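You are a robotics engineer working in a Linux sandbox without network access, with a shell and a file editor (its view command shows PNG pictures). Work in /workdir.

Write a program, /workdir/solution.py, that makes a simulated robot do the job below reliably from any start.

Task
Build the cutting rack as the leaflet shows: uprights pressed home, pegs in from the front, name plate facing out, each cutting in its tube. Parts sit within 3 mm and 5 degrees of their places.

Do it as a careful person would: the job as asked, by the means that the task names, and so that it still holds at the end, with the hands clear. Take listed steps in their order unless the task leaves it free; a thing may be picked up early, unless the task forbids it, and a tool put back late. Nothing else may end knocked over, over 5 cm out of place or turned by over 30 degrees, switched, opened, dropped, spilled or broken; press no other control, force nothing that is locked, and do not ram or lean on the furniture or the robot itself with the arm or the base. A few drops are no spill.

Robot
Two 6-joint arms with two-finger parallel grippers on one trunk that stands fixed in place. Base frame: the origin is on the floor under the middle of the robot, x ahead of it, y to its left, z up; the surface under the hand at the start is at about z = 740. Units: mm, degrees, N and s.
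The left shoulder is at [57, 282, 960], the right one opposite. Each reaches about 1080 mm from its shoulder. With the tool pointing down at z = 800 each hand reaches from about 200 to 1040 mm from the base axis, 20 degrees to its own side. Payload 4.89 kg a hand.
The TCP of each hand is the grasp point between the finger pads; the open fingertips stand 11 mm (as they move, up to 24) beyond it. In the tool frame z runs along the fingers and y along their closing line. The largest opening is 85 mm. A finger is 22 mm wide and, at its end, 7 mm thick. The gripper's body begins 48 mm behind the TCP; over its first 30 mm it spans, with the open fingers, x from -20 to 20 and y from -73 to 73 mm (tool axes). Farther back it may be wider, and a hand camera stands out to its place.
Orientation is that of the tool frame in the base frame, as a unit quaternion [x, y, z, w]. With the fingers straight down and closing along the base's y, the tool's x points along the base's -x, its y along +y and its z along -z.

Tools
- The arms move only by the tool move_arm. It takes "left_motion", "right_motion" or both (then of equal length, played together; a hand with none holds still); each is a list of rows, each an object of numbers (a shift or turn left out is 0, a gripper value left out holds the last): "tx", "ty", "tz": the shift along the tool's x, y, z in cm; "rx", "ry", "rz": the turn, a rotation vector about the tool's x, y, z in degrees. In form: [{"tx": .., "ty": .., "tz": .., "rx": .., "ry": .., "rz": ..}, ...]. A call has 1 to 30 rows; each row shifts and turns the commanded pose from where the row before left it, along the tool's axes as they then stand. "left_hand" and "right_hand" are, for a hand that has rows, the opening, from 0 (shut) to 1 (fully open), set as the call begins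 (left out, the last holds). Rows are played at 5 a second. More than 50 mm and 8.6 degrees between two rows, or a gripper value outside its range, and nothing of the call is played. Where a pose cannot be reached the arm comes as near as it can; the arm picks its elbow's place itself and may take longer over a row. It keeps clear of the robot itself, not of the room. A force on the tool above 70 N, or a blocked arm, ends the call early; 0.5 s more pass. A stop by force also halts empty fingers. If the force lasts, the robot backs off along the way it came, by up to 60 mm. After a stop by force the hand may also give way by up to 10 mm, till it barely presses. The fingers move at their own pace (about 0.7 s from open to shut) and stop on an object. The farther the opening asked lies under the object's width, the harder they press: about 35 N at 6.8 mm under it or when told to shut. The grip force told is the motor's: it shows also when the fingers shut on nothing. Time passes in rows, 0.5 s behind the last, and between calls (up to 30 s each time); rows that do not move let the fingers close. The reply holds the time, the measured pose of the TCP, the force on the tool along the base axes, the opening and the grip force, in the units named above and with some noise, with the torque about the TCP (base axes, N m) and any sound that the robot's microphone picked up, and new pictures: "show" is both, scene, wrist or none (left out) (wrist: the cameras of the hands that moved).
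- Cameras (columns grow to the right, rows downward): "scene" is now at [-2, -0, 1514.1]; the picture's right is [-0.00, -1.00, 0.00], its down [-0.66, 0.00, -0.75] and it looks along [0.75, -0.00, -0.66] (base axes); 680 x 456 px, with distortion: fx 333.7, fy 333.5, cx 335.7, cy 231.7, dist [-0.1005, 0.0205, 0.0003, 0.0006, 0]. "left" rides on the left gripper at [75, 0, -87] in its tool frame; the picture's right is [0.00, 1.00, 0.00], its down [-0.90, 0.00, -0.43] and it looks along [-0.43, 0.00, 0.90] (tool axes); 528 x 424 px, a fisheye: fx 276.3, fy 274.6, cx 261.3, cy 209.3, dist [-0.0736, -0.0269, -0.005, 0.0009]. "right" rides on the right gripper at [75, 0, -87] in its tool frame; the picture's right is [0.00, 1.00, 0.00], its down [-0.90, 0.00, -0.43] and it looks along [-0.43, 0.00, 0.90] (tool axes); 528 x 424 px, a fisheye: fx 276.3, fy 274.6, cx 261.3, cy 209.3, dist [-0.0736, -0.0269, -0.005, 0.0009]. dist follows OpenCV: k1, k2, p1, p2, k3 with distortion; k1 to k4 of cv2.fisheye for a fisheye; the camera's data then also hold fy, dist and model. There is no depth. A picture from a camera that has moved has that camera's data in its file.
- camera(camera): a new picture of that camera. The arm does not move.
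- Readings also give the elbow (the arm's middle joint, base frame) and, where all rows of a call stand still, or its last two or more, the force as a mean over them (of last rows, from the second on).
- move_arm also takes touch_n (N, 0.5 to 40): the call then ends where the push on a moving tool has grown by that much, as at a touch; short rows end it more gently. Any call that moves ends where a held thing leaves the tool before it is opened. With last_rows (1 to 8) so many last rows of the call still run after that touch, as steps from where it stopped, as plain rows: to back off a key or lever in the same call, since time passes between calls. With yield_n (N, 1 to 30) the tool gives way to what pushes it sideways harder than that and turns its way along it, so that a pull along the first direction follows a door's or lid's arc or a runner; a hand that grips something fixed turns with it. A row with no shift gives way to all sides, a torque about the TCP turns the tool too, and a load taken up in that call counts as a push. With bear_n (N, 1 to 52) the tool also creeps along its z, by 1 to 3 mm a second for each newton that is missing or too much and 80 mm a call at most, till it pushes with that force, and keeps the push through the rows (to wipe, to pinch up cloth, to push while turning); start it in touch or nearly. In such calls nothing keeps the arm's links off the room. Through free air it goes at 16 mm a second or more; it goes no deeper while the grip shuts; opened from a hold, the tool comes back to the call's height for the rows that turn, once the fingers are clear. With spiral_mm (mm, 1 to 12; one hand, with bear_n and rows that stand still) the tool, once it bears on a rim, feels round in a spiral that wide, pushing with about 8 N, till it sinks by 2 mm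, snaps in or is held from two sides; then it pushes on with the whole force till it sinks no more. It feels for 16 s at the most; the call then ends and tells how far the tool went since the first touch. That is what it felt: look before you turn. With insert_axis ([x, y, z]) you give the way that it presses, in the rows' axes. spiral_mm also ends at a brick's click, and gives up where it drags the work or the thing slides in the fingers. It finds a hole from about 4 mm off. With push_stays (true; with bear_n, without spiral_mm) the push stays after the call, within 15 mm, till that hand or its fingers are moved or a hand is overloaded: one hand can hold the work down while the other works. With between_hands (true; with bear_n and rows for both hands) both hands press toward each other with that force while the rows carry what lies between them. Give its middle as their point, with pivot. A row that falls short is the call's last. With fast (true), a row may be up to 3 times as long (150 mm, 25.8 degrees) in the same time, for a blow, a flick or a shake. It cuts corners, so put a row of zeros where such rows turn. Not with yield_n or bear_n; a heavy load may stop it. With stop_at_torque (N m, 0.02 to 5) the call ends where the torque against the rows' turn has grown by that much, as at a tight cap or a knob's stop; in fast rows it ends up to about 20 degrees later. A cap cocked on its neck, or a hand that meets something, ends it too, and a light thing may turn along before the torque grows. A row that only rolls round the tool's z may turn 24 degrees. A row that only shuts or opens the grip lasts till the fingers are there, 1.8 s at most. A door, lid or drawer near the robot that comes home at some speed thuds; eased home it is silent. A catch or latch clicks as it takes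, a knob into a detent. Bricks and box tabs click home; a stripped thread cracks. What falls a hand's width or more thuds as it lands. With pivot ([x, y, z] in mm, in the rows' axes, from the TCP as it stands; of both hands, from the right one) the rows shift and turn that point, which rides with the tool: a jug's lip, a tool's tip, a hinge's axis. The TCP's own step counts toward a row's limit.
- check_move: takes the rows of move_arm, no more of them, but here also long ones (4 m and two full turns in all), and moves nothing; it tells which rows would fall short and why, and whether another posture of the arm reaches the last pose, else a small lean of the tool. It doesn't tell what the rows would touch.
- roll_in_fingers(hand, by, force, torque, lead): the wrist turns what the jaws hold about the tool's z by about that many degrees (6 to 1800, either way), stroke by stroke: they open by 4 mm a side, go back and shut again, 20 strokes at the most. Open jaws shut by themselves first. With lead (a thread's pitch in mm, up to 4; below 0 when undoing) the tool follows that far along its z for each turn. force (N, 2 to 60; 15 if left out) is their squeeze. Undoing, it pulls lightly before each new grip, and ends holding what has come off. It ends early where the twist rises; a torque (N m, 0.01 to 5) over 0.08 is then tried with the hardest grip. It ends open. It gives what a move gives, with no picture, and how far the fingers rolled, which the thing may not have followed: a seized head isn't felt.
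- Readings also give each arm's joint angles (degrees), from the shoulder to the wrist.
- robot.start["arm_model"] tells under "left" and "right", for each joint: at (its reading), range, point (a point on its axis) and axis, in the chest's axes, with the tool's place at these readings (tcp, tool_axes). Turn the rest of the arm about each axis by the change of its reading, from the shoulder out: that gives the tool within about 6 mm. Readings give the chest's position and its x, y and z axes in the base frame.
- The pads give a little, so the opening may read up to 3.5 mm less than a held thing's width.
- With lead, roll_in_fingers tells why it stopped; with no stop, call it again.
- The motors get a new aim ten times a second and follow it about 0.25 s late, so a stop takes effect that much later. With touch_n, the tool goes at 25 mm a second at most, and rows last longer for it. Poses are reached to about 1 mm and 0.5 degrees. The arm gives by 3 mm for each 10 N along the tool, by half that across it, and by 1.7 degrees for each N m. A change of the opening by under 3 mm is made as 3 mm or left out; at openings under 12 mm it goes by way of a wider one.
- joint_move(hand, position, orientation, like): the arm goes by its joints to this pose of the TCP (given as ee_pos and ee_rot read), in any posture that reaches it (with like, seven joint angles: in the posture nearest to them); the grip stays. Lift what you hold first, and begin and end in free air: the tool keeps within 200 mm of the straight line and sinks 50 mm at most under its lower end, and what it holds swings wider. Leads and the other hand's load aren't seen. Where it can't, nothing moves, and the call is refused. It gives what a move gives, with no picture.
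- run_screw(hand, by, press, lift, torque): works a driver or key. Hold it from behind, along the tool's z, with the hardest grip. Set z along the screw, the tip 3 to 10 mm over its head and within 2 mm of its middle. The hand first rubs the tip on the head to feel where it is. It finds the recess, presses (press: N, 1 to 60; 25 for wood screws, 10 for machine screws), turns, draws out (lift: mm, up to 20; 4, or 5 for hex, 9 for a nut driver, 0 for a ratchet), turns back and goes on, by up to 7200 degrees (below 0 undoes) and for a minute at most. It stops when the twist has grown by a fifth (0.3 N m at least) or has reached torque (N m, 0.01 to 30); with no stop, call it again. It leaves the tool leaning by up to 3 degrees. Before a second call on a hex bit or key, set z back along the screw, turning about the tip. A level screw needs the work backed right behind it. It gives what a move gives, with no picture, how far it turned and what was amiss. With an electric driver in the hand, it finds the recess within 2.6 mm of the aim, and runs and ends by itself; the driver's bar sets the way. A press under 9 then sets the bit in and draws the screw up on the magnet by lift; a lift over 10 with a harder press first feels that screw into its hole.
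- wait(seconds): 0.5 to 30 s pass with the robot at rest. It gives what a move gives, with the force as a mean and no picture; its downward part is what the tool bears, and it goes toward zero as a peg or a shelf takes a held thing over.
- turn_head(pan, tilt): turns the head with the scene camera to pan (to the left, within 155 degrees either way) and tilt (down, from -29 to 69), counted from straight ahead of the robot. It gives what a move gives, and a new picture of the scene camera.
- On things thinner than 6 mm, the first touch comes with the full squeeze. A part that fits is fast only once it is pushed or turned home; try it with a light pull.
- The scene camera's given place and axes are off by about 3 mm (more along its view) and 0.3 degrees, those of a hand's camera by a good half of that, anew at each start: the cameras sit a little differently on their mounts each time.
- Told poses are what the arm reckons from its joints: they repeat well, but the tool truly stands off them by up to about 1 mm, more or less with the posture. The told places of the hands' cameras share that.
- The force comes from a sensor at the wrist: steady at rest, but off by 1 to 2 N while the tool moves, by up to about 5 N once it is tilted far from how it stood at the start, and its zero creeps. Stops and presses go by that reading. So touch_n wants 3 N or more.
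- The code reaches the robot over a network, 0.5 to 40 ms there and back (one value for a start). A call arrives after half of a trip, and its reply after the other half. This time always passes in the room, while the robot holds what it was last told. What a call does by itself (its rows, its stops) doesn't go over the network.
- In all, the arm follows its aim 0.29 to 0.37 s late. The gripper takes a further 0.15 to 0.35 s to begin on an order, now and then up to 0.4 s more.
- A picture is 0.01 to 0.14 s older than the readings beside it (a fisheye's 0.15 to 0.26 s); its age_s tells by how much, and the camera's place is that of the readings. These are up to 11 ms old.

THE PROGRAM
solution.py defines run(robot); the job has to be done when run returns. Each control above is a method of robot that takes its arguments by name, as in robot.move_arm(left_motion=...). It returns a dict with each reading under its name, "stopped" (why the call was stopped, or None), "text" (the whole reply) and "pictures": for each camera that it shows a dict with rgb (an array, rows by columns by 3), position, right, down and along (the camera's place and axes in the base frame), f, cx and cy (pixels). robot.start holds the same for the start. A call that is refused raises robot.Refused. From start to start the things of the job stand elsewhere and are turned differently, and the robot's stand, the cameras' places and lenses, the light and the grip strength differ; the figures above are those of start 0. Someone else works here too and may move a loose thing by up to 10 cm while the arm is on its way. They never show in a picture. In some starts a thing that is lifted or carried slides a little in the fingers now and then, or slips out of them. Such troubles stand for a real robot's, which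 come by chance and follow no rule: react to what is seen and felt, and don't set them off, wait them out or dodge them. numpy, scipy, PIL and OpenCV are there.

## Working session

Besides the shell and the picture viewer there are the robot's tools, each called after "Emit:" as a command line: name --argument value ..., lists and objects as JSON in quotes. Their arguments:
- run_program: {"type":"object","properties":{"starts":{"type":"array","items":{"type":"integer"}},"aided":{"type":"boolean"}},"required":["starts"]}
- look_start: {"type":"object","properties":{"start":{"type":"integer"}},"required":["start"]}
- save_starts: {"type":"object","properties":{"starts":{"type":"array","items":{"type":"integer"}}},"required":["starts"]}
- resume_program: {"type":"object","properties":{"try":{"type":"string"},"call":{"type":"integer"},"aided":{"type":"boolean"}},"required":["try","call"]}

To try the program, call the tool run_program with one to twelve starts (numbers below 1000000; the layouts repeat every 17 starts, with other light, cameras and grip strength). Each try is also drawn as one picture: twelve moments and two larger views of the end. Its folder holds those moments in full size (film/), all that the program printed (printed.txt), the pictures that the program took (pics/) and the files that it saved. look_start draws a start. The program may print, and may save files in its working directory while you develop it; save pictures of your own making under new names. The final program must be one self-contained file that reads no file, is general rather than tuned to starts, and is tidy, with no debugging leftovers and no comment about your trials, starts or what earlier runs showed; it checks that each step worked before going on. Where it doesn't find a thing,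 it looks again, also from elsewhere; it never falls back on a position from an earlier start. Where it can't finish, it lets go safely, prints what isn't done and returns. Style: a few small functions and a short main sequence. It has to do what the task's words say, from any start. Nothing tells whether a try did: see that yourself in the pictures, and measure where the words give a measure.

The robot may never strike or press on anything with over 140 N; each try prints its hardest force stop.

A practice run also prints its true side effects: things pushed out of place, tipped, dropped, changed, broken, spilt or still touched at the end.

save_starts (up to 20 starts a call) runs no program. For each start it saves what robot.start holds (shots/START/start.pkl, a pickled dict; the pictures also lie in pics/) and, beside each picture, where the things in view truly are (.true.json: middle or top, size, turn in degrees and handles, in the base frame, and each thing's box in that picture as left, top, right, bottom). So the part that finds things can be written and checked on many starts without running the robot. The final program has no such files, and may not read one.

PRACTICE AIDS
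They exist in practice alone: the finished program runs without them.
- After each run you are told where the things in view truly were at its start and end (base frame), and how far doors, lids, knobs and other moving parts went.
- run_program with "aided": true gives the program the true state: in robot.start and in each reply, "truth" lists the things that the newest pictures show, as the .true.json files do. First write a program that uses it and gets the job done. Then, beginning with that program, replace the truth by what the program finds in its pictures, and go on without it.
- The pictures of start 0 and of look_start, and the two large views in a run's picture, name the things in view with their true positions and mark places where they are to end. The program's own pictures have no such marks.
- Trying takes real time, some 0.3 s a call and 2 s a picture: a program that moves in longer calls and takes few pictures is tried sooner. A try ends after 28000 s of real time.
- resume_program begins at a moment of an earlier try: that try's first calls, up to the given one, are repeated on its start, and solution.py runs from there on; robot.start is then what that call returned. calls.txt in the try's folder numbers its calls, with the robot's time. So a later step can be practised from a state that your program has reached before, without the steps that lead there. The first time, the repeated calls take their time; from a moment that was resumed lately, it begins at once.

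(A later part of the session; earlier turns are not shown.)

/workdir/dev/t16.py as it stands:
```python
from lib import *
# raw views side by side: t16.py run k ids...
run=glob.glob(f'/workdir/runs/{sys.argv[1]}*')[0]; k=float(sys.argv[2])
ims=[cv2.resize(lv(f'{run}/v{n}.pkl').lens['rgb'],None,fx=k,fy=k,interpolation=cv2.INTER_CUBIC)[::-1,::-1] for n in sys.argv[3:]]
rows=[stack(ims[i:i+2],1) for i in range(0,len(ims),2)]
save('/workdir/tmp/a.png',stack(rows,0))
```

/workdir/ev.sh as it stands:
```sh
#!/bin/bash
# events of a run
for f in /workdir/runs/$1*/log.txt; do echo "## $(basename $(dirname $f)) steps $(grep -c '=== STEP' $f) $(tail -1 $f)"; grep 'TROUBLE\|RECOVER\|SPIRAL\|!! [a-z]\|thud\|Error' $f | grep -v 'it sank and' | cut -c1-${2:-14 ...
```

View /workdir/tmp/a.png

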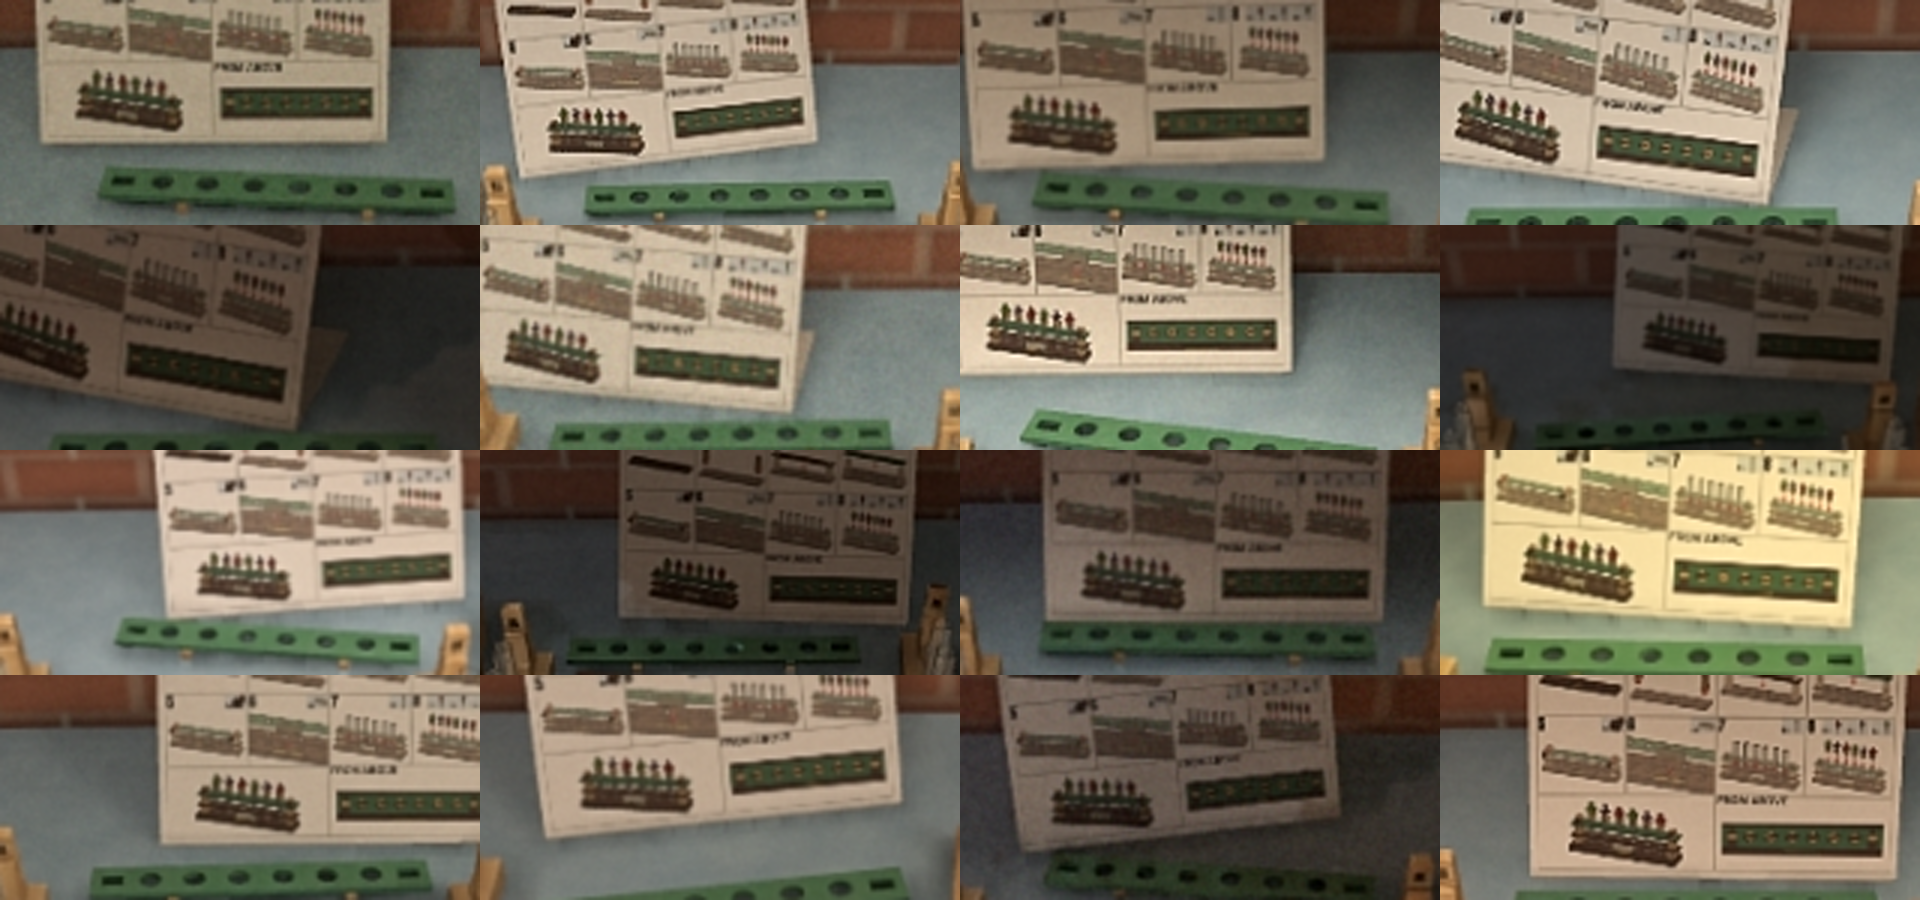

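Emit:
run_program --starts '[17,18,19,20,21,22,23,24,25,27,29,31]'

```text
start 17: the program ran to its end; ended at 437 s after 235 calls; force stops 0; side effects: none; picture: runs/024_start17/film.png
truly, at the start (base frame, mm): rack base middle [846.0, 56.0, 756.0], turned -93.0 degrees; locking peg middle [785.0, 388.0, 749.0], turned -108.0 degrees; locking peg middle [818.0, 463.0, 749.0], turned -63.0 degrees; dark rail middle [720.0, 54.0, 756.0], turned -93.0 degrees; green rail middle [988.0, 46.0, 756.0], turned -90.0 degrees; rooting tube middle [752.0, 315.0, 808.0], turned -90.0 degrees; pothos cutting middle [818.0, -329.0, 812.0], turned -107.0 degrees; rooting tube middle [807.0, 315.0, 808.0], turned -90.0 degrees; inch plant cutting middle [1016.0, 458.0, 812.0], turned -85.0 degrees; rooting tube middle [862.0, 316.0, 808.0], turned -90.0 degrees; coleus cutting middle [897.0, 447.0, 812.0], turned -85.0 degrees; rooting tube middle [745.0, -208.0, 808.0], turned -94.0 degrees; pothos cutting middle [933.0, -364.0, 812.0], turned -107.0 degrees; rooting tube middle [800.0, -212.0, 808.0], turned -94.0 degrees; inch plant cutting middle [956.0, 452.0, 812.0], turned -85.0 degrees; rooting tube middle [854.0, -216.0, 808.0], turned -94.0 degrees
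truly, at the end (base frame, mm): rack base middle [846.0, 56.0, 756.0], turned -93.0 degrees; locking peg middle [785.0, 388.0, 749.0], turned -108.0 degrees; locking peg middle [818.0, 463.0, 749.0], turned -63.0 degrees; dark rail middle [851.0, 56.0, 793.0], turned -93.0 degrees; green rail middle [850.0, 85.0, 801.0], turned -15.0 degrees; rooting tube middle [752.0, 315.0, 808.0], turned -90.0 degrees; pothos cutting middle [818.0, -329.0, 812.0], turned -107.0 degrees; rooting tube middle [807.0, 315.0, 808.0], turned -90.0 degrees; inch plant cutting middle [1016.0, 458.0, 812.0], turned -85.0 degrees; rooting tube middle [862.0, 316.0, 808.0], turned -90.0 degrees; coleus cutting middle [897.0, 447.0, 812.0], turned -85.0 degrees; rooting tube middle [745.0, -208.0, 808.0], turned -94.0 degrees; pothos cutting middle [933.0, -364.0, 812.0], turned -107.0 degrees; rooting tube middle [800.0, -212.0, 808.0], turned -94.0 degrees; inch plant cutting middle [956.0, 452.0, 812.0], turned -85.0 degrees; rooting tube middle [854.0, -216.0, 808.0], turned -94.0 degrees
A move ended early: stopped in row 19 (left hand): the held thing left the tool; the commanded pose is now the measured one; trying again
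Giving up: the green rail is not to be found. Not in place: 1 x green rail, 2 x peg, 1 x name plate, 6 x tube, 6 x cutting

start 18: the program ran to its end; ended at 1106 s after 650 calls; force stops 0; side effects: none; picture: runs/024_start18/film.png
truly, at the start (base frame, mm): rack base middle [811.0, 62.0, 756.0], turned -95.0 degrees; locking peg middle [744.0, 402.0, 749.0], turned 42.0 degrees; locking peg middle [656.0, 381.0, 749.0], turned -87.0 degrees; dark rail middle [705.0, 62.0, 756.0], turned -90.0 degrees; green rail middle [977.0, 16.0, 756.0], turned -94.0 degrees; rooting tube middle [654.0, 314.0, 808.0], turned -89.0 degrees; pothos cutting middle [751.0, -376.0, 812.0], turned -70.0 degrees; rooting tube middle [709.0, 315.0, 808.0], turned -89.0 degrees; inch plant cutting middle [947.0, 463.0, 812.0], turned -70.0 degrees; rooting tube middle [764.0, 316.0, 808.0], turned -89.0 degrees; coleus cutting middle [834.0, 422.0, 812.0], turned -70.0 degrees; rooting tube middle [663.0, -206.0, 808.0], turned -94.0 degrees; pothos cutting middle [863.0, -334.0, 812.0], turned -70.0 degrees; rooting tube middle [718.0, -210.0, 808.0], turned -94.0 degrees; inch plant cutting middle [890.0, 442.0, 812.0], turned -70.0 degrees; rooting tube middle [773.0, -215.0, 808.0], turned -94.0 degrees
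truly, at the end (base frame, mm): rack base middle [811.0, 62.0, 756.0], turned -95.0 degrees; locking peg middle [829.0, 236.0, 851.0], turned -95.0 degrees; locking peg middle [797.0, -113.0, 851.0], turned -95.0 degrees; dark rail middle [816.0, 61.0, 793.0], turned -95.0 degrees; green rail middle [816.0, 61.0, 838.0], turned -95.0 degrees; rooting tube middle [818.0, 87.0, 807.0], turned -95.0 degrees; pothos cutting middle [828.0, 191.0, 864.0], turned -95.0 degrees; rooting tube middle [823.0, 138.0, 807.0], turned -95.0 degrees; inch plant cutting middle [823.0, 139.0, 864.0], turned -95.0 degrees; rooting tube middle [828.0, 191.0, 807.0], turned -96.0 degrees; coleus cutting middle [805.0, -68.0, 864.0], turned -95.0 degrees; rooting tube middle [805.0, -69.0, 807.0], turned -95.0 degrees; pothos cutting middle [815.0, 35.0, 864.0], turned -95.0 degrees; rooting tube middle [810.0, -17.0, 807.0], turned -95.0 degrees; inch plant cutting middle [810.0, -17.0, 864.0], turned -95.0 degrees; rooting tube middle [814.0, 35.0, 807.0], turned -95.0 degrees
A move ended early: stopped in row 26 (left hand): the held thing left the tool; the commanded pose is now the measured one; trying again
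The rack is built.

start 19: the program ran to its end; ended at 1051 s after 617 calls; force stops 0; side effects: none; picture: runs/024_start19/film.png
truly, at the start (base frame, mm): rack base middle [852.0, 7.0, 756.0], turned -83.0 degrees; locking peg middle [698.0, 351.0, 749.0], turned -116.0 degrees; locking peg middle [806.0, 466.0, 749.0], turned -60.0 degrees; dark rail middle [728.0, 12.0, 756.0], turned -95.0 degrees; green rail middle [992.0, -19.0, 756.0], turned -89.0 degrees; rooting tube middle [708.0, 264.0, 808.0], turned -90.0 degrees; pothos cutting middle [809.0, -419.0, 812.0], turned -83.0 degrees; rooting tube middle [763.0, 264.0, 808.0], turned -90.0 degrees; inch plant cutting middle [979.0, 358.0, 812.0], turned -92.0 degrees; rooting tube middle [818.0, 264.0, 808.0], turned -90.0 degrees; coleus cutting middle [859.0, 362.0, 812.0], turned -92.0 degrees; rooting tube middle [716.0, -268.0, 808.0], turned -92.0 degrees; pothos cutting middle [929.0, -404.0, 812.0], turned -83.0 degrees; rooting tube middle [771.0, -270.0, 808.0], turned -92.0 degrees; inch plant cutting middle [919.0, 360.0, 812.0], turned -92.0 degrees; rooting tube middle [826.0, -272.0, 808.0], turned -92.0 degrees
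truly, at the end (base frame, mm): rack base middle [852.0, 7.0, 756.0], turned -83.0 degrees; locking peg middle [834.0, 182.0, 851.0], turned -83.0 degrees; locking peg middle [874.0, -166.0, 851.0], turned -83.0 degrees; dark rail middle [857.0, 8.0, 793.0], turned -83.0 degrees; green rail middle [857.0, 8.0, 838.0], turned -83.0 degrees; rooting tube middle [854.0, 33.0, 807.0], turned -83.0 degrees; pothos cutting middle [841.0, 136.0, 864.0], turned -81.0 degrees; rooting tube middle [847.0, 85.0, 807.0], turned -83.0 degrees; inch plant cutting middle [847.0, 85.0, 864.0], turned -84.0 degrees; rooting tube middle [841.0, 136.0, 807.0], turned -83.0 degrees; coleus cutting middle [871.0, -122.0, 864.0], turned -84.0 degrees; rooting tube middle [872.0, -122.0, 807.0], turned -83.0 degrees; pothos cutting middle [861.0, -18.0, 864.0], turned -83.0 degrees; rooting tube middle [866.0, -70.0, 807.0], turned -83.0 degrees; inch plant cutting middle [865.0, -69.0, 864.0], turned -83.0 degrees; rooting tube middle [860.0, -17.0, 807.0], turned -90.0 degrees
The rack is built.

start 20: the program ran to its end; ended at 1047 s after 619 calls; force stops 0; side effects: none; picture: runs/024_start20/film.png
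truly, at the start (base frame, mm): rack base middle [770.0, 9.0, 756.0], turned -93.0 degrees; locking peg middle [605.0, 325.0, 749.0], turned 62.0 degrees; locking peg middle [603.0, 419.0, 749.0], turned -72.0 degrees; dark rail middle [659.0, 10.0, 756.0], turned -89.0 degrees; green rail middle [929.0, -6.0, 756.0], turned -96.0 degrees; rooting tube middle [681.0, 267.0, 808.0], turned -91.0 degrees; pothos cutting middle [820.0, -364.0, 812.0], turned -111.0 degrees; rooting tube middle [736.0, 266.0, 808.0], turned -91.0 degrees; inch plant cutting middle [841.0, 369.0, 812.0], turned -118.0 degrees; rooting tube middle [791.0, 266.0, 808.0], turned -91.0 degrees; coleus cutting middle [735.0, 425.0, 812.0], turned -118.0 degrees; rooting tube middle [616.0, -263.0, 808.0], turned -86.0 degrees; pothos cutting middle [932.0, -407.0, 812.0], turned -111.0 degrees; rooting tube middle [671.0, -260.0, 808.0], turned -86.0 degrees; inch plant cutting middle [788.0, 397.0, 812.0], turned -118.0 degrees; rooting tube middle [726.0, -256.0, 808.0], turned -86.0 degrees
truly, at the end (base frame, mm): rack base middle [770.0, 9.0, 756.0], turned -93.0 degrees; locking peg middle [781.0, 184.0, 851.0], turned -93.0 degrees; locking peg middle [764.0, -166.0, 851.0], turned -93.0 degrees; dark rail middle [775.0, 9.0, 793.0], turned -93.0 degrees; green rail middle [775.0, 9.0, 838.0], turned -93.0 degrees; rooting tube middle [777.0, 34.0, 807.0], turned -97.0 degrees; pothos cutting middle [782.0, 138.0, 864.0], turned -93.0 degrees; rooting tube middle [779.0, 87.0, 807.0], turned -93.0 degrees; inch plant cutting middle [779.0, 87.0, 864.0], turned -93.0 degrees; rooting tube middle [781.0, 138.0, 807.0], turned -93.0 degrees; coleus cutting middle [769.0, -122.0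, 864.0], turned -92.0 degrees; rooting tube middle [769.0, -121.0, 807.0], turned -93.0 degrees; pothos cutting middle [774.0, -18.0, 864.0], turned -93.0 degrees; rooting tube middle [772.0, -69.0, 807.0], turned -93.0 degrees; inch plant cutting middle [772.0, -69.0, 864.0], turned -93.0 degrees; rooting tube middle [774.0, -17.0, 807.0], turned -93.0 degrees
The rack is built.

start 21: the program ran to its end; ended at 1183 s after 706 calls; force stops 0; side effects: none; picture: runs/024_start21/film.png
truly, at the start (base frame, mm): rack base middle [779.0, 85.0, 756.0], turned -90.0 degrees; locking peg middle [617.0, 441.0, 749.0], turned -91.0 degrees; locking peg middle [606.0, 504.0, 749.0], turned -37.0 degrees; dark rail middle [655.0, 90.0, 756.0], turned -91.0 degrees; green rail middle [882.0, 108.0, 756.0], turned -90.0 degrees; rooting tube middle [629.0, 357.0, 808.0], turned -88.0 degrees; pothos cutting middle [715.0, -334.0, 812.0], turned -58.0 degrees; rooting tube middle [684.0, 359.0, 808.0], turned -88.0 degrees; inch plant cutting middle [832.0, 533.0, 812.0], turned -70.0 degrees; rooting tube middle [739.0, 361.0, 808.0], turned -88.0 degrees; coleus cutting middle [719.0, 493.0, 812.0], turned -70.0 degrees; rooting tube middle [620.0, -164.0, 808.0], turned -91.0 degrees; pothos cutting middle [816.0, -270.0, 812.0], turned -58.0 degrees; rooting tube middle [675.0, -165.0, 808.0], turned -91.0 degrees; inch plant cutting middle [775.0, 513.0, 812.0], turned -70.0 degrees; rooting tube middle [730.0, -166.0, 808.0], turned -91.0 degrees
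truly, at the end (base frame, mm): rack base middle [779.0, 85.0, 756.0], turned -90.0 degrees; locking peg middle [781.0, 260.0, 851.0], turned -90.0 degrees; locking peg middle [782.0, -89.0, 851.0], turned -90.0 degrees; dark rail middle [784.0, 86.0, 793.0], turned -90.0 degrees; green rail middle [784.0, 86.0, 838.0], turned -90.0 degrees; rooting tube middle [785.0, -44.0, 807.0], turned -90.0 degrees; pothos cutting middle [784.0, 216.0, 864.0], turned -90.0 degrees; rooting tube middle [784.0, 164.0, 807.0], turned -90.0 degrees; inch plant cutting middle [785.0, 165.0, 864.0], turned -90.0 degrees; rooting tube middle [784.0, 216.0, 807.0], turned -90.0 degrees; coleus cutting middle [785.0, -44.0, 864.0], turned -90.0 degrees; rooting tube middle [784.0, 7.0, 807.0], turned -89.0 degrees; pothos cutting middle [784.0, 59.0, 864.0], turned -90.0 degrees; rooting tube middle [784.0, 59.0, 807.0], turned -89.0 degrees; inch plant cutting middle [785.0, 7.0, 864.0], turned -90.0 degrees; rooting tube middle [784.0, 112.0, 807.0], turned -90.0 degrees
The peg does not go in; trying again
The peg is not where it was; trying again
The rack is built.

start 22: the program ran to its end; ended at 969 s after 589 calls; force stops 0; side effects: none; picture: runs/024_start22/film.png
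truly, at the start (base frame, mm): rack base middle [771.0, 163.0, 756.0], turned -92.0 degrees; locking peg middle [621.0, 490.0, 749.0], turned -91.0 degrees; locking peg middle [597.0, 560.0, 749.0], turned -66.0 degrees; dark rail middle [672.0, 149.0, 756.0], turned -91.0 degrees; green rail middle [880.0, 150.0, 756.0], turned -90.0 degrees; rooting tube middle [615.0, 415.0, 808.0], turned -89.0 degrees; pothos cutting middle [789.0, -209.0, 812.0], turned -90.0 degrees; rooting tube middle [670.0, 416.0, 808.0], turned -89.0 degrees; inch plant cutting middle [818.0, 515.0, 812.0], turned -102.0 degrees; rooting tube middle [725.0, 418.0, 808.0], turned -89.0 degrees; coleus cutting middle [701.0, 541.0, 812.0], turned -102.0 degrees; rooting tube middle [617.0, -118.0, 808.0], turned -86.0 degrees; pothos cutting middle [909.0, -210.0, 812.0], turned -90.0 degrees; rooting tube middle [672.0, -114.0, 808.0], turned -86.0 degrees; inch plant cutting middle [760.0, 528.0, 812.0], turned -102.0 degrees; rooting tube middle [727.0, -110.0, 808.0], turned -86.0 degrees
truly, at the end (base frame, mm): rack base middle [771.0, 163.0, 756.0], turned -92.0 degrees; locking peg middle [780.0, 338.0, 851.0], turned -92.0 degrees; locking peg middle [767.0, -13.0, 851.0], turned -93.0 degrees; dark rail middle [776.0, 163.0, 793.0], turned -92.0 degrees; green rail middle [776.0, 162.0, 838.0], turned -92.0 degrees; rooting tube middle [777.0, 189.0, 807.0], turned -92.0 degrees; pothos cutting middle [781.0, 293.0, 864.0], turned -93.0 degrees; rooting tube middle [779.0, 240.0, 807.0], turned -92.0 degrees; inch plant cutting middle [780.0, 240.0, 864.0], turned -92.0 degrees; rooting tube middle [782.0, 292.0, 807.0], turned -84.0 degrees; coleus cutting middle [770.0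, 32.0, 864.0], turned -92.0 degrees; rooting tube middle [770.0, 33.0, 807.0], turned -92.0 degrees; pothos cutting middle [775.0, 137.0, 864.0], turned -92.0 degrees; rooting tube middle [772.0, 84.0, 807.0], turned -92.0 degrees; inch plant cutting middle [773.0, 84.0, 864.0], turned -93.0 degrees; rooting tube middle [775.0, 137.0, 807.0], turned -92.0 degrees
The rack is built.

start 23: the program ran to its end; ended at 1354 s after 776 calls; force stops 0; side effects: none; picture: runs/024_start23/film.png
truly, at the start (base frame, mm): rack base middle [875.0, 95.0, 756.0], turned -91.0 degrees; locking peg middle [697.0, 421.0, 749.0], turned -114.0 degrees; locking peg middle [745.0, 538.0, 749.0], turned -99.0 degrees; dark rail middle [739.0, 101.0, 756.0], turned -100.0 degrees; green rail middle [991.0, 91.0, 756.0], turned -89.0 degrees; rooting tube middle [798.0, 380.0, 808.0], turned -93.0 degrees; pothos cutting middle [794.0, -255.0, 812.0], turned -103.0 degrees; rooting tube middle [853.0, 377.0, 808.0], turned -93.0 degrees; inch plant cutting middle [984.0, 476.0, 812.0], turned -111.0 degrees; rooting tube middle [908.0, 374.0, 808.0], turned -93.0 degrees; coleus cutting middle [872.0, 519.0, 812.0], turned -111.0 degrees; rooting tube middle [730.0, -165.0, 808.0], turned -90.0 degrees; pothos cutting middle [911.0, -281.0, 812.0], turned -103.0 degrees; rooting tube middle [785.0, -165.0, 808.0], turned -90.0 degrees; inch plant cutting middle [928.0, 497.0, 812.0], turned -111.0 degrees; rooting tube middle [840.0, -165.0, 808.0], turned -90.0 degrees
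truly, at the end (base frame, mm): rack base middle [902.0, 92.0, 756.0], turned -82.0 degrees; locking peg middle [880.0, 265.0, 851.0], turned -82.0 degrees; locking peg middle [930.0, -81.0, 851.0], turned -82.0 degrees; dark rail middle [907.0, 93.0, 793.0], turned -82.0 degrees; green rail middle [907.0, 93.0, 838.0], turned -82.0 degrees; rooting tube middle [903.0, 118.0, 807.0], turned -81.0 degrees; pothos cutting middle [889.0, 222.0, 864.0], turned -82.0 degrees; rooting tube middle [896.0, 170.0, 807.0], turned -82.0 degrees; inch plant cutting middle [895.0, 170.0, 864.0], turned -83.0 degrees; rooting tube middle [889.0, 222.0, 807.0], turned -82.0 degrees; coleus cutting middle [926.0, -36.0, 864.0], turned -79.0 degrees; rooting tube middle [925.0, -37.0, 807.0], turned -81.0 degrees; pothos cutting middle [910.0, 66.0, 864.0], turned -82.0 degrees; rooting tube middle [918.0, 15.0, 807.0], turned -82.0 degrees; inch plant cutting middle [919.0, 15.0, 864.0], turned -81.0 degrees; rooting tube middle [911.0, 66.0, 807.0], turned -81.0 degrees
The green rail has moved in the fingers; trying again
The cutting is not seen in its place; trying again
The rack is built.

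start 24: the program ran to its end; ended at 1101 s after 684 calls; force stops 0; side effects: none; picture: runs/024_start24/film.png
truly, at the start (base frame, mm): rack base middle [788.0, 146.0, 756.0], turned -92.0 degrees; locking peg middle [692.0, 514.0, 749.0], turned -95.0 degrees; locking peg middle [673.0, 587.0, 749.0], turned 75.0 degrees; dark rail middle [679.0, 143.0, 756.0], turned -90.0 degrees; green rail middle [918.0, 141.0, 756.0], turned -100.0 degrees; rooting tube middle [688.0, 418.0, 808.0], turned -88.0 degrees; pothos cutting middle [736.0, -248.0, 812.0], turned -89.0 degrees; rooting tube middle [743.0, 419.0, 808.0], turned -88.0 degrees; inch plant cutting middle [909.0, 518.0, 812.0], turned -114.0 degrees; rooting tube middle [798.0, 421.0, 808.0], turned -88.0 degrees; coleus cutting middle [800.0, 568.0, 812.0], turned -114.0 degrees; rooting tube middle [674.0, -120.0, 808.0], turned -90.0 degrees; pothos cutting middle [856.0, -245.0, 812.0], turned -89.0 degrees; rooting tube middle [729.0, -119.0, 808.0], turned -90.0 degrees; inch plant cutting middle [854.0, 543.0, 812.0], turned -114.0 degrees; rooting tube middle [784.0, -119.0, 808.0], turned -90.0 degrees
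truly, at the end (base frame, mm): rack base middle [788.0, 146.0, 756.0], turned -92.0 degrees; locking peg middle [797.0, 321.0, 851.0], turned -93.0 degrees; locking peg middle [784.0, -29.0, 851.0], turned -92.0 degrees; dark rail middle [793.0, 145.0, 793.0], turned -92.0 degrees; green rail middle [793.0, 145.0, 838.0], turned -92.0 degrees; rooting tube middle [795.0, 171.0, 807.0], turned -92.0 degrees; pothos cutting middle [799.0, 276.0, 864.0], turned -95.0 degrees; rooting tube middle [796.0, 223.0, 807.0], turned -92.0 degrees; inch plant cutting middle [796.0, 224.0, 864.0], turned -92.0 degrees; rooting tube middle [799.0, 276.0, 807.0], turned -93.0 degrees; coleus cutting middle [787.0, 15.0, 864.0], turned -89.0 degrees; rooting tube middle [788.0, 15.0, 807.0], turned -86.0 degrees; pothos cutting middle [793.0, 119.0, 864.0], turned -92.0 degrees; rooting tube middle [791.0, 67.0, 807.0], turned -92.0 degrees; inch plant cutting middle [791.0, 67.0, 864.0], turned -92.0 degrees; rooting tube middle [792.0, 119.0, 807.0], turned -99.0 degrees
The base is not where it was; trying again
The base is not where it was; trying again
The rack is built.

start 25: the program ran to its end; ended at 1171 s after 696 calls; force stops 0; side effects: none; picture: runs/024_start25/film.png
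truly, at the start (base frame, mm): rack base middle [866.0, -14.0, 756.0], turned -92.0 degrees; locking peg middle [698.0, 347.0, 749.0], turned -110.0 degrees; locking peg middle [732.0, 451.0, 749.0], turned -112.0 degrees; dark rail middle [715.0, 2.0, 756.0], turned -87.0 degrees; green rail middle [972.0, -8.0, 756.0], turned -85.0 degrees; rooting tube middle [760.0, 267.0, 808.0], turned -93.0 degrees; pothos cutting middle [879.0, -354.0, 812.0], turned -101.0 degrees; rooting tube middle [815.0, 264.0, 808.0], turned -93.0 degrees; inch plant cutting middle [941.0, 431.0, 812.0], turned -55.0 degrees; rooting tube middle [870.0, 261.0, 808.0], turned -93.0 degrees; coleus cutting middle [842.0, 363.0, 812.0], turned -55.0 degrees; rooting tube middle [730.0, -265.0, 808.0], turned -90.0 degrees; pothos cutting middle [997.0, -377.0, 812.0], turned -101.0 degrees; rooting tube middle [785.0, -265.0, 808.0], turned -90.0 degrees; inch plant cutting middle [892.0, 397.0, 812.0], turned -55.0 degrees; rooting tube middle [840.0, -265.0, 808.0], turned -90.0 degrees
truly, at the end (base frame, mm): rack base middle [866.0, -14.0, 756.0], turned -92.0 degrees; locking peg middle [874.0, 161.0, 851.0], turned -92.0 degrees; locking peg middle [861.0, -189.0, 851.0], turned -92.0 degrees; dark rail middle [870.0, -14.0, 793.0], turned -92.0 degrees; green rail middle [870.0, -14.0, 838.0], turned -92.0 degrees; rooting tube middle [865.0, -143.0, 807.0], turned -92.0 degrees; pothos cutting middle [875.0, 115.0, 864.0], turned -91.0 degrees; rooting tube middle [874.0, 64.0, 807.0], turned -92.0 degrees; inch plant cutting middle [874.0, 64.0, 864.0], turned -91.0 degrees; rooting tube middle [875.0, 116.0, 807.0], turned -92.0 degrees; coleus cutting middle [865.0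, -143.0, 864.0], turned -95.0 degrees; rooting tube middle [867.0, -91.0, 807.0], turned -92.0 degrees; pothos cutting middle [869.0, -40.0, 864.0], turned -92.0 degrees; rooting tube middle [869.0, -39.0, 807.0], turned -92.0 degrees; inch plant cutting middle [867.0, -92.0, 864.0], turned -93.0 degrees; rooting tube middle [871.0, 12.0, 807.0], turned -92.0 degrees
The peg is not where it was; trying again
The name plate is not seen in its place; trying again
The rack is built.

start 27: the program ran to its end; ended at 1272 s after 739 calls; force stops 0; side effects: none; picture: runs/024_start27/film.png
truly, at the start (base frame, mm): rack base middle [854.0, 4.0, 756.0], turned -98.0 degrees; locking peg middle [810.0, 408.0, 749.0], turned -101.0 degrees; locking peg middle [707.0, 336.0, 749.0], turned -55.0 degrees; dark rail middle [720.0, 6.0, 756.0], turned -92.0 degrees; green rail middle [979.0, 16.0, 756.0], turned -89.0 degrees; rooting tube middle [730.0, 265.0, 808.0], turned -90.0 degrees; pothos cutting middle [822.0, -411.0, 812.0], turned -77.0 degrees; rooting tube middle [785.0, 265.0, 808.0], turned -90.0 degrees; inch plant cutting middle [1031.0, 381.0, 812.0], turned -79.0 degrees; rooting tube middle [840.0, 265.0, 808.0], turned -90.0 degrees; coleus cutting middle [913.0, 359.0, 812.0], turned -79.0 degrees; rooting tube middle [777.0, -255.0, 808.0], turned -96.0 degrees; pothos cutting middle [939.0, -385.0, 812.0], turned -77.0 degrees; rooting tube middle [832.0, -260.0, 808.0], turned -96.0 degrees; inch plant cutting middle [972.0, 370.0, 812.0], turned -79.0 degrees; rooting tube middle [886.0, -266.0, 808.0], turned -96.0 degrees
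truly, at the end (base frame, mm): rack base middle [854.0, 4.0, 756.0], turned -98.0 degrees; locking peg middle [831.0, -169.0, 851.0], turned -98.0 degrees; locking peg middle [882.0, 177.0, 851.0], turned -98.0 degrees; dark rail middle [859.0, 3.0, 793.0], turned -98.0 degrees; green rail middle [859.0, 4.0, 838.0], turned -98.0 degrees; rooting tube middle [863.0, 29.0, 807.0], turned -98.0 degrees; pothos cutting middle [877.0, 132.0, 864.0], turned -98.0 degrees; rooting tube middle [871.0, 80.0, 807.0], turned -94.0 degrees; inch plant cutting middle [870.0, 81.0, 864.0], turned -97.0 degrees; rooting tube middle [878.0, 132.0, 807.0], turned -99.0 degrees; coleus cutting middle [840.0, -126.0, 864.0], turned -102.0 degrees; rooting tube middle [847.0, -74.0, 807.0], turned -98.0 degrees; pothos cutting middle [856.0, -23.0, 864.0], turned -98.0 degrees; rooting tube middle [855.0, -23.0, 807.0], turned -98.0 degrees; inch plant cutting middle [847.0, -75.0, 864.0], turned -99.0 degrees; rooting tube middle [841.0, -125.0, 807.0], turned -98.0 degrees
The cutting is not seen in its place; trying again
The cutting is not seen in its place; trying again
The rack is built.

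start 29: the program ran to its end; ended at 994 s after 594 calls; force stops 0; side effects: none; picture: runs/024_start29/film.png
truly, at the start (base frame, mm): rack base middle [817.0, 38.0, 756.0], turned -90.0 degrees; locking peg middle [649.0, 336.0, 749.0], turned -82.0 degrees; locking peg middle [661.0, 475.0, 749.0], turned -73.0 degrees; dark rail middle [682.0, 37.0, 756.0], turned -94.0 degrees; green rail middle [958.0, 38.0, 756.0], turned -92.0 degrees; rooting tube middle [728.0, 331.0, 808.0], turned -98.0 degrees; pothos cutting middle [835.0, -336.0, 812.0], turned -108.0 degrees; rooting tube middle [782.0, 323.0, 808.0], turned -98.0 degrees; inch plant cutting middle [886.0, 448.0, 812.0], turned -99.0 degrees; rooting tube middle [837.0, 316.0, 808.0], turned -98.0 degrees; coleus cutting middle [768.0, 467.0, 812.0], turned -99.0 degrees; rooting tube middle [684.0, -216.0, 808.0], turned -91.0 degrees; pothos cutting middle [949.0, -373.0, 812.0], turned -108.0 degrees; rooting tube middle [739.0, -217.0, 808.0], turned -91.0 degrees; inch plant cutting middle [827.0, 457.0, 812.0], turned -99.0 degrees; rooting tube middle [794.0, -218.0, 808.0], turned -91.0 degrees
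truly, at the end (base frame, mm): rack base middle [817.0, 38.0, 756.0], turned -90.0 degrees; locking peg middle [820.0, 213.0, 851.0], turned -90.0 degrees; locking peg middle [818.0, -137.0, 851.0], turned -91.0 degrees; dark rail middle [822.0, 38.0, 793.0], turned -90.0 degrees; green rail middle [822.0, 38.0, 838.0], turned -91.0 degrees; rooting tube middle [822.0, 64.0, 807.0], turned -91.0 degrees; pothos cutting middle [823.0, 169.0, 864.0], turned -88.0 degrees; rooting tube middle [823.0, 116.0, 807.0], turned -91.0 degrees; inch plant cutting middle [824.0, 117.0, 864.0], turned -91.0 degrees; rooting tube middle [823.0, 169.0, 807.0], turned -90.0 degrees; coleus cutting middle [821.0, -93.0, 864.0], turned -91.0 degrees; rooting tube middle [821.0, -92.0, 807.0], turned -91.0 degrees; pothos cutting middle [822.0, 12.0, 864.0], turned -91.0 degrees; rooting tube middle [821.0, -39.0, 807.0], turned -90.0 degrees; inch plant cutting middle [822.0, -39.0, 864.0], turned -91.0 degrees; rooting tube middle [822.0, 12.0, 807.0], turned -91.0 degrees
The rack is built.

start 31: the program ran to its end; ended at 456 s after 278 calls; force stops 0; side effects: none; picture: runs/024_start31/film.png
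truly, at the start (base frame, mm): rack base middle [732.0, 107.0, 756.0], turned -92.0 degrees; locking peg middle [617.0, 412.0, 749.0], turned -124.0 degrees; locking peg middle [608.0, 474.0, 749.0], turned -104.0 degrees; dark rail middle [630.0, 105.0, 756.0], turned -89.0 degrees; green rail middle [860.0, 99.0, 756.0], turned -81.0 degrees; rooting tube middle [693.0, 367.0, 808.0], turned -88.0 degrees; pothos cutting middle [762.0, -308.0, 812.0], turned -92.0 degrees; rooting tube middle [748.0, 369.0, 808.0], turned -88.0 degrees; inch plant cutting middle [822.0, 504.0, 812.0], turned -87.0 degrees; rooting tube middle [803.0, 370.0, 808.0], turned -88.0 degrees; rooting tube middle [753.0, -167.0, 808.0], turned -98.0 degrees; pothos cutting middle [882.0, -313.0, 812.0], turned -92.0 degrees; rooting tube middle [808.0, -174.0, 808.0], turned -98.0 degrees; inch plant cutting middle [762.0, 500.0, 812.0], turned -87.0 degrees; rooting tube middle [863.0, -181.0, 808.0], turned -98.0 degrees; coleus cutting middle [822.0, -310.0, 812.0], turned -92.0 degrees
truly, at the end (base frame, mm): rack base middle [732.0, 107.0, 756.0], turned -92.0 degrees; locking peg middle [742.0, 282.0, 851.0], turned -92.0 degrees; locking peg middle [726.0, -68.0, 851.0], turned -92.0 degrees; dark rail middle [736.0, 107.0, 793.0], turned -92.0 degrees; green rail middle [737.0, 107.0, 838.0], turned -92.0 degrees; rooting tube middle [693.0, 367.0, 808.0], turned -88.0 degrees; pothos cutting middle [762.0, -308.0, 812.0], turned -92.0 degrees; rooting tube middle [748.0, 369.0, 808.0], turned -88.0 degrees; inch plant cutting middle [822.0, 504.0, 812.0], turned -87.0 degrees; rooting tube middle [803.0, 370.0, 808.0], turned -88.0 degrees; coleus cutting middle [702.0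, 497.0, 812.0], turned -87.0 degrees; rooting tube middle [753.0, -167.0, 808.0], turned -98.0 degrees; pothos cutting middle [882.0, -313.0, 812.0], turned -92.0 degrees; rooting tube middle [808.0, -174.0, 808.0], turned -98.0 degrees; inch plant cutting middle [762.0, 500.0, 812.0], turned -87.0 degrees; rooting tube middle [863.0, -181.0, 808.0], turned -98.0 degrees
A move ended early: stopped in row 6 (left hand): the held thing left the tool; the commanded pose is now the measured one; trying again
A move ended early: stopped in row 15 (right hand): the held thing left the tool; the commanded pose is now the measured one; trying again
Giving up: the name plate is lost. Not in place: 1 x name plate, 6 x tube, 6 x cutting
```

```bash
cd /workdir && ./ev.sh 024 130; for s in 17 18 31; do echo "#### $s"; grep -B7 -A3 'TROUBLE in travel' runs/024_start$s/log.txt | grep -v 'fit[0-9]' | cut -c1-170; done
```

```text
## 024_start17 steps 4 [235|437] END real 516
[151|271]   !! stopped in row 19 (left hand): the held thing left the tool; the commanded pose is now the measured one | []
[151|271] TROUBLE in travel : a move ended early: stopped in row 19 (left hand): the held thing left the tool; the commanded pose 
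[151|271] RECOVER green rail
[234|432] TROUBLE in find : the green rail is not to be found
## 024_start18 steps 19 [650|1106] END real 1279
[178|325]   !! stopped in row 26 (left hand): the held thing left the tool; the commanded pose is now the measured one | ['heard: 
[178|325] TROUBLE in travel : a move ended early: stopped in row 26 (left hand): the held thing left the tool; the commanded pose 
[178|325] RECOVER peg
[188|351] RECOVERED None 738.0 36.0 740.0 / 0.00 0.00 -19.09
[558|945]   !! stopped in row 1 (left hand): the held thing left the tool; the commanded pose is now the measured one | []
## 024_start19 steps 19 [617|1051] END real 1233
[567|961]   !! stopped in row 1 (right hand): the held thing left the tool; the commanded pose is now the measured one | []
## 024_start20 steps 19 [619|1047] END real 1196
## 024_start21 steps 19 [706|1183] END real 1457
[258|422] TROUBLE in place : the peg does not go in
[258|422] RECOVER peg
[284|465] RECOVERED None 602.6 498.4 740.0 / 0.00 0.00 53.36
[292|476] TROUBLE in pick : the peg is not where it was
[292|476] RECOVER peg
[305|500] RECOVERED None 581.8 545.3 740.0 / 0.00 0.00 45.87
## 024_start22 steps 19 [589|969] END real 1218
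## 024_start23 steps 19 [776|1354] END real 1657
[158|279] TROUBLE in check_hold : the green rail has moved in the fingers
[158|279] RECOVER green rail
[173|313] SPIRAL ['the left tool went since the first touch: [3.9, -1.9, -0.6]'] 
[177|332] SPIRAL ['the left tool went since the first touch: [-2.1, 0.2, -0.1]'] 
[181|352] SPIRAL ['the left tool went since the first touch: [1.4, 0.2, -1.3]'] 
[196|372] RECOVERED None 994.2 90.7 752.0 / 0.00 0.00 1.20
[739|1294] TROUBLE in place : the cutting is not seen in its place
[739|1294] RECOVER cutting
[747|1305] RECOVERED cutting block 983.1 475.5 815.0 / -0.00 -0.04 -21.30
## 024_start24 steps 19 [684|1101] END real 1353
[528|852] TROUBLE in place : the base is not where it was
[528|852] RECOVER cutting
[550|886] RECOVERED cutting block 800.0 567.2 815.0 / -0.02 0.00 -24.30
[602|969] TROUBLE in place : the base is not where it was
[602|969] RECOVER cutting
[621|1001] RECOVERED cutting block 853.9 542.8 815.0 / 0.05 -0.03 -24.43
## 024_start25 steps 19 [696|1171] END real 1386
[237|407] TROUBLE in pick : the peg is not where it was
[237|407] RECOVER peg
[250|437] RECOVERED None 757.6 -35.0 740.0 / 0.00 0.00 0.96
[309|520] TROUBLE in place : the name plate is not seen in its place
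[309|520] RECOVER name plate
[314|526] RECOVERED base 831.8 -13.2 764.1 / -0.04 0.30 -2.21
## 024_start27 steps 19 [739|1272] END real 1512
[408|698] SPIRAL [] 
[589|1010] TROUBLE in place : the cutting is not seen in its place
[589|1010] RECOVER cutting
[594|1016] RECOVERED tube 867.7 81.5 867.4 / -0.44 -1.25 -8.23
[639|1093] TROUBLE in place : the cutting is not seen in its place
[639|1093] RECOVER cutting
[648|1111] RECOVERED tube 867.5 81.3 867.4 / -0.38 -1.22 -8.24
## 024_start29 steps 19 [594|994] END real 1182
## 024_start31 steps 7 [278|456] END real 553
[207|336]   !! stopped in row 6 (left hand): the held thing left the tool; the commanded pose is now the measured one | ['heard: t
[207|336] TROUBLE in travel : a move ended early: stopped in row 6 (left hand): the held thing left the tool; the commanded pose i
[207|336] RECOVER peg
[220|358] RECOVERED None 589.7 470.6 740.0 / 0.00 0.00 14.90
[267|430]   !! stopped in row 15 (right hand): the held thing left the tool; the commanded pose is now the measured one | ['heard:
[267|430] TROUBLE in travel : a move ended early: stopped in row 15 (right hand): the held thing left the tool; the commanded pose
[267|430] RECOVER name plate
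[277|453] TROUBLE in recover : the name plate is lost
#### 17
[148|266]   l move touch_n=25 err [ 0.2  0.1 -0.6] 0.5deg F [0.7, -0.9, -1.3] 52.5 
[150|266] PLACE green rail [850.8  55.9 834. ]
[151|271]   !! stopped in row 19 (left hand): the held thing left the tool; the commanded pose is now the measured one | []
[151|271]   l move err [ 0.1 -0.4 15.4] 0.3deg F [0.0, -0.9, 0.1] 41.5 stopped in row 19 
[151|271] TROUBLE in travel : a move ended early: stopped in row 19 (left hand): the held thing left the tool; the commanded pose is now the measured one
[151|271] RECOVER green rail
[152|272]   l grip 66.0 -> 66.8 0.0 F [0.1, -0.9, 0.1] 
#### 18
[175|318]   l move touch_n=25 err [ 0.  -0.1 -0.7] 0.0deg F [0.7, -0.2, -0.6] 47.9 
[177|319] PLACE peg [661.3 -95.5 740. ]
[178|325]   !! stopped in row 26 (left hand): the held thing left the tool; the commanded pose is now the measured one | ['heard: thud']
[178|325]   l move err [  7.8  62.2 136.4] 16.8deg F [-0.1, 0.8, -1.2] 40.0 stopped in row 26 
[178|325] TROUBLE in travel : a move ended early: stopped in row 26 (left hand): the held thing left the tool; the commanded pose is now the measured one
[178|325] RECOVER peg
[179|326]   l grip 62.0 -> 61.9 0.1 F [-0.5, 0.3, -0.6] 
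[184|340]   search peg True 738.4 36.4 740.0 / 0.00 0.00 -16.87
#### 31
[204|333]   l move touch_n=25 err [ 0.2  0.6 -0.7] 0.0deg F [-0.3, -1.5, 0.3] 20.2 
[206|334] PLACE peg [723.5 -67.4 842.3]
[207|336]   !! stopped in row 6 (left hand): the held thing left the tool; the commanded pose is now the measured one | ['heard: thud']
[207|336]   l move err [-78. 523.  51.] 10.7deg F [0.3, -0.3, 0.4] 11.9 stopped in row 6 (
[207|336] TROUBLE in travel : a move ended early: stopped in row 6 (left hand): the held thing left the tool; the commanded pose is now the measured one
[207|336] RECOVER peg
[208|337]   l grip 34.0 -> 33.8 0.0 F [0.4, -0.1, 0.4] 
--
[264|426]   r move touch_n=25 err [0.1 0.1 0.4] 0.0deg F [0.7, -0.1, -0.5] 79.9 
[266|427] PLACE name plate [699.2 108.6 764. ]
[267|430]   !! stopped in row 15 (right hand): the held thing left the tool; the commanded pose is now the measured one | ['heard: thud']
[267|430]   r move err [ -7.2 -85.5 120.2] 5.6deg F [0.4, -0.6, 0.0] 69.5 stopped in row 15 
[267|430] TROUBLE in travel : a move ended early: stopped in row 15 (right hand): the held thing left the tool; the commanded pose is now the measured one
[267|430] RECOVER name plate
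[268|431]   r grip 85.0 -> 85.3 0.1 F [0.7, -0.9, -0.4] 
```

```bash
cd /workdir && sed -n '/STEP 3/,/^\[160/p' runs/024_start17/log.txt | cut -c1-170 | head -24; sed -n '/STEP 3/,/^\[200/p' runs/024_start23/log.txt | cut -c1-150 | grep -v 'HELD.*d -\?0.[0-3] -\?0.[0-3] -\?0.[0-3]' | head -50; cd dev; python3 t16.py 024_start17 1.2 150 156; ls ../runs/024_start17/v15*
```

```text
[137|248] === STEP 3 green rail (resume call 137) real 327
[137|248] PICK green rail  [987.3  44.6 752. ] left cost 13.4 w 52 o 66 at [-2.6 81.5 20.4] z [0.15, -0.34, -0.93] yaw -94 spare 1
[139|252]   l grip 66.0 -> 66.0 0.1 F [0.5, -1.5, 0.5] 
[141|253]   fit57 v141 green rail sup 0.79 d 0.4 1.2 0.0 / 0.00 0.00 0.15  at 987.7 45.8 -0.10
[143|258]   l move touch_n=6 err [0.2 0.2 0.2] 0.4deg F [0.2, -0.7, 0.7] 66.0 
[145|260]   fit58 v145 green rail sup 0.86 d -0.1 -0.6 0.0 / 0.00 0.00 0.01  at 987.7 45.2 -0.09
[147|263]   l grip 44.0 -> 52.5 41.5 F [0.1, -0.5, 0.5] 
[148|266]   l move touch_n=25 err [ 0.2  0.1 -0.6] 0.5deg F [0.7, -0.9, -1.3] 52.5 
[150|266]   fit59 v150 green rail HELD sup 0.29 d 0.0 0.0 0.0 / -0.00 -0.00 0.00
[150|266]   fit60 v150 green rail HELD sup 0.93 d 0.2 0.7 -0.5 / -0.04 9.18 0.16
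[150|266]   fit61 v150 green rail HELD sup 0.92 d 0.1 0.0 -0.0 / -0.03 0.02 0.00
[150|266] PLACE green rail [850.8  55.9 834. ]
[151|271]   !! stopped in row 19 (left hand): the held thing left the tool; the commanded pose is now the measured one | []
[151|271]   l move err [ 0.1 -0.4 15.4] 0.3deg F [0.0, -0.9, 0.1] 41.5 stopped in row 19 
[151|271] TROUBLE in travel : a move ended early: stopped in row 19 (left hand): the held thing left the tool; the commanded pose is now the measured one
[151|271] RECOVER green rail
[152|272]   l grip 66.0 -> 66.8 0.0 F [0.1, -0.9, 0.1] 
[156|279]   fit62 v156 base sup 0.74 d 0.4 -0.3 0.0 / 0.00 0.00 0.08  at 846.2 55.7 -2.40
[156|279]   fit63 v156 base sup 0.52 d 0.1 0.1 0.0 / 0.00 0.00 0.01  at 846.3 55.8 -2.39
[156|279]   fit64 v156 green rail sup 0.22 d 0.0 0.0 0.0 / 0.00 0.00 -0.00
[159|282]   search green rail False 0.0 0.0 0.0 / 0.00 0.00 0.00
[162|284]   search green rail False 0.0 0.0 0.0 / 0.00 0.00 0.00
[165|288]   search green rail False 0.0 0.0 0.0 / 0.00 0.00 0.00
[169|299]   search green rail False 0.0 0.0 0.0 / 0.00 0.00 0.00
[137|248] === STEP 3 green rail (resume call 137) real 314
[137|248] PICK green rail  [991.7  90.2 752. ] left cost 11.3 w 52 o 66 at [-2.6 79.7 20.5] z [0.16, -0.17, -0.97] yaw -91 spare 2
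[139|252]   l grip 66.0 -> 66.0 0.1 F [0.7, -0.3, -0.8] 
[141|253]   fit57 v141 green rail sup 0.93 d -0.8 0.7 0.0 / 0.00 0.00 -0.08  at 990.9 90.9 0.96
[143|258]   l move touch_n=6 err [-0.1 -1.3 -0.6] 0.1deg F [0.9, 0.0, -0.2] 66.0 
[145|259]   fit58 v145 green rail sup 0.96 d 0.2 -0.1 0.0 / 0.00 0.00 -0.01  at 991.1 90.8 0.95
[147|261]   l grip 44.0 -> 52.4 32.9 F [0.6, 0.1, -0.3] 
[148|264]   l move touch_n=25 err [-0.1  0.1 -0.3] 0.1deg F [0.7, -0.5, -1.1] 52.4 
[150|265]   fit60 v150 green rail HELD sup 0.98 d -0.4 0.5 -1.2 / -0.04 8.78 -0.08
[150|265] PLACE green rail [879.7  95.  834. ]
[153|270]   fit63 v153 green rail HELD sup 0.97 d -0.0 0.0 -0.8 / -0.05 9.38 0.05
[153|270]   fit65 v153 base sup 0.59 d 0.2 0.4 0.0 / 0.00 0.00 -0.10  at 874.9 95.5 -0.76
[154|275]   l move touch_n=12 err [-1.2 -0.3 -0.1] 1.4deg F [-3.5, 0.5, -1.7] 53.2 
[155|276]   l move touch_n=12 err [ 0.1  0.1 -0.2] 0.3deg F [-2.8, -1.6, -2.0] 53.2 
[156|278]   l move touch_n=12 err [-1.2  0.9 35.8] 2.1deg F [-3.1, 0.7, -1.6] 53.2 stopped in row 9 (
[158|279] TROUBLE in check_hold : the green rail has moved in the fingers
[158|279] RECOVER green rail
[158|279] PLACE green rail [991.7  90.2 752. ]
[161|284]   fit70 v161 green rail HELD sup 0.50 d -0.0 0.1 2.4 / -0.02 8.24 0.08
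[161|284]   fit71 v161 green rail HELD sup 0.61 d 0.1 0.9 -0.1 / 0.02 0.01 0.48
[162|286]   l move touch_n=12 err [0.5 1.  0.6] 0.3deg F [1.7, -0.6, -1.4] 52.8 
[163|286]   l move touch_n=12 err [ 0.6  0.1 -0.9] 0.2deg F [1.2, -0.4, -1.4] 52.8 
[164|290]   l move touch_n=12 err [-0.3 -0.1  4.2] 0.2deg F [0.0, -0.9, 6.1] 52.4 
[167|292]   l move touch_n=12 err [0.1 0.3 3.8] 0.3deg F [-0.6, -0.7, 12.4] 52.4 
[169|293]   fit76 v169 green rail HELD sup 0.90 d -0.0 -0.9 -1.9 / 0.15 0.32 -0.04
[170|295]   l move touch_n=12 err [-1.7  0.5  5.6] 0.3deg F [1.9, -0.5, 2.6] 52.4 stopped in row 3 (
[173|313]   l move bear_n=8 spiral_mm=3.5 insert_axis=[0.5919220792970197, -0.15464886443879122, 0.79101958304993] err [ 4.  -1.7 -0.7] 1.9deg F [2.5,
[173|313] SPIRAL ['the left tool went since the first touch: [3.9, -1.9, -0.6]'] 
[174|314]   l move touch_n=12 err [-1.5 -1.5  4.7] 0.6deg F [-1.8, -1.6, 13.9] 52.4 
[176|315]   fit81 v176 green rail HELD sup 0.83 d -0.0 -0.0 -0.5 / -0.07 0.09 -0.25
[176|315]   fit82 v176 green rail HELD sup 0.92 d 0.2 -0.1 -0.7 / -0.06 0.04 -0.21
[177|332]   l move bear_n=8 spiral_mm=3.5 insert_axis=[0.5974999449723759, -0.1516761414229939, 0.7873932714222542] err [-2.  -0.1 -0.2] 0.5deg F [1.2
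[177|332] SPIRAL ['the left tool went since the first touch: [-2.1, 0.2, -0.1]'] 
[178|334]   l move touch_n=12 err [-1.1 -0.1  4.9] 0.5deg F [-5.3, -3.7, 15.9] 52.4 
[180|335]   fit84 v180 green rail HELD sup 0.90 d 0.0 0.5 -0.3 / -0.08 0.12 0.08
[180|335]   fit85 v180 green rail HELD sup 0.94 d 0.2 0.4 -0.4 / -0.09 0.12 0.11
[181|352]   l move bear_n=8 spiral_mm=3.5 insert_axis=[0.5989111506534996, -0.14943622089458505, 0.7867491655589129] err [ 1.9  0.1 -1. ] 1.9deg F [-1
[181|352] SPIRAL ['the left tool went since the first touch: [1.4, 0.2, -1.3]'] 
[182|353]   l move touch_n=12 err [2.8 0.4 3.5] 0.5deg F [5.9, -0.2, 12.4] 52.4 
[184|354]   fit88 v184 green rail HELD sup 0.91 d 0.2 -0.6 -0.2 / -0.05 2.27 -0.27
[185|356]   l grip 66.0 -> 66.8 0.0 F [1.0, -0.7, -0.6] 
[186|359]   l move err [-2.  -0.6 -7.3] 0.0deg F [1.3, -0.5, -1.0] 66.8 
[188|360]   fit90 v188 green rail sup 0.85 d 2.2 1.2 0.0 / 0.00 0.00 -0.09  at 993.9 91.4 0.95
[189|361]   l grip 66.0 -> 66.8 0.0 F [1.6, -0.5, -0.5] 
[193|368]   fit91 v193 base sup 0.33 d 0.0 -0.0 0.0 / 0.00 0.00 0.00  at 874.9 95.5 -0.76
[193|368]   search base True 901.5 92.0 740.0 / 0.00 0.00 8.11
[193|368]   fit92 v193 base sup 0.58 d 0.1 0.0 0.0 / 0.00 0.00 -0.01  at 901.6 92.0 8.10
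[193|368]   fit93 v193 green rail sup 0.18 d 0.0 0.0 0.0 / 0.00 0.00 0.00
[196|372]   search green rail True 994.2 90.7 752.0 / 0.00 0.00 1.20
[196|372] RECOVERED None 994.2 90.7 752.0 / 0.00 0.00 1.20
../runs/024_start17/v15.pkl
../runs/024_start17/v150.pkl
../runs/024_start17/v156.pkl
../runs/024_start17/v159.pkl
```

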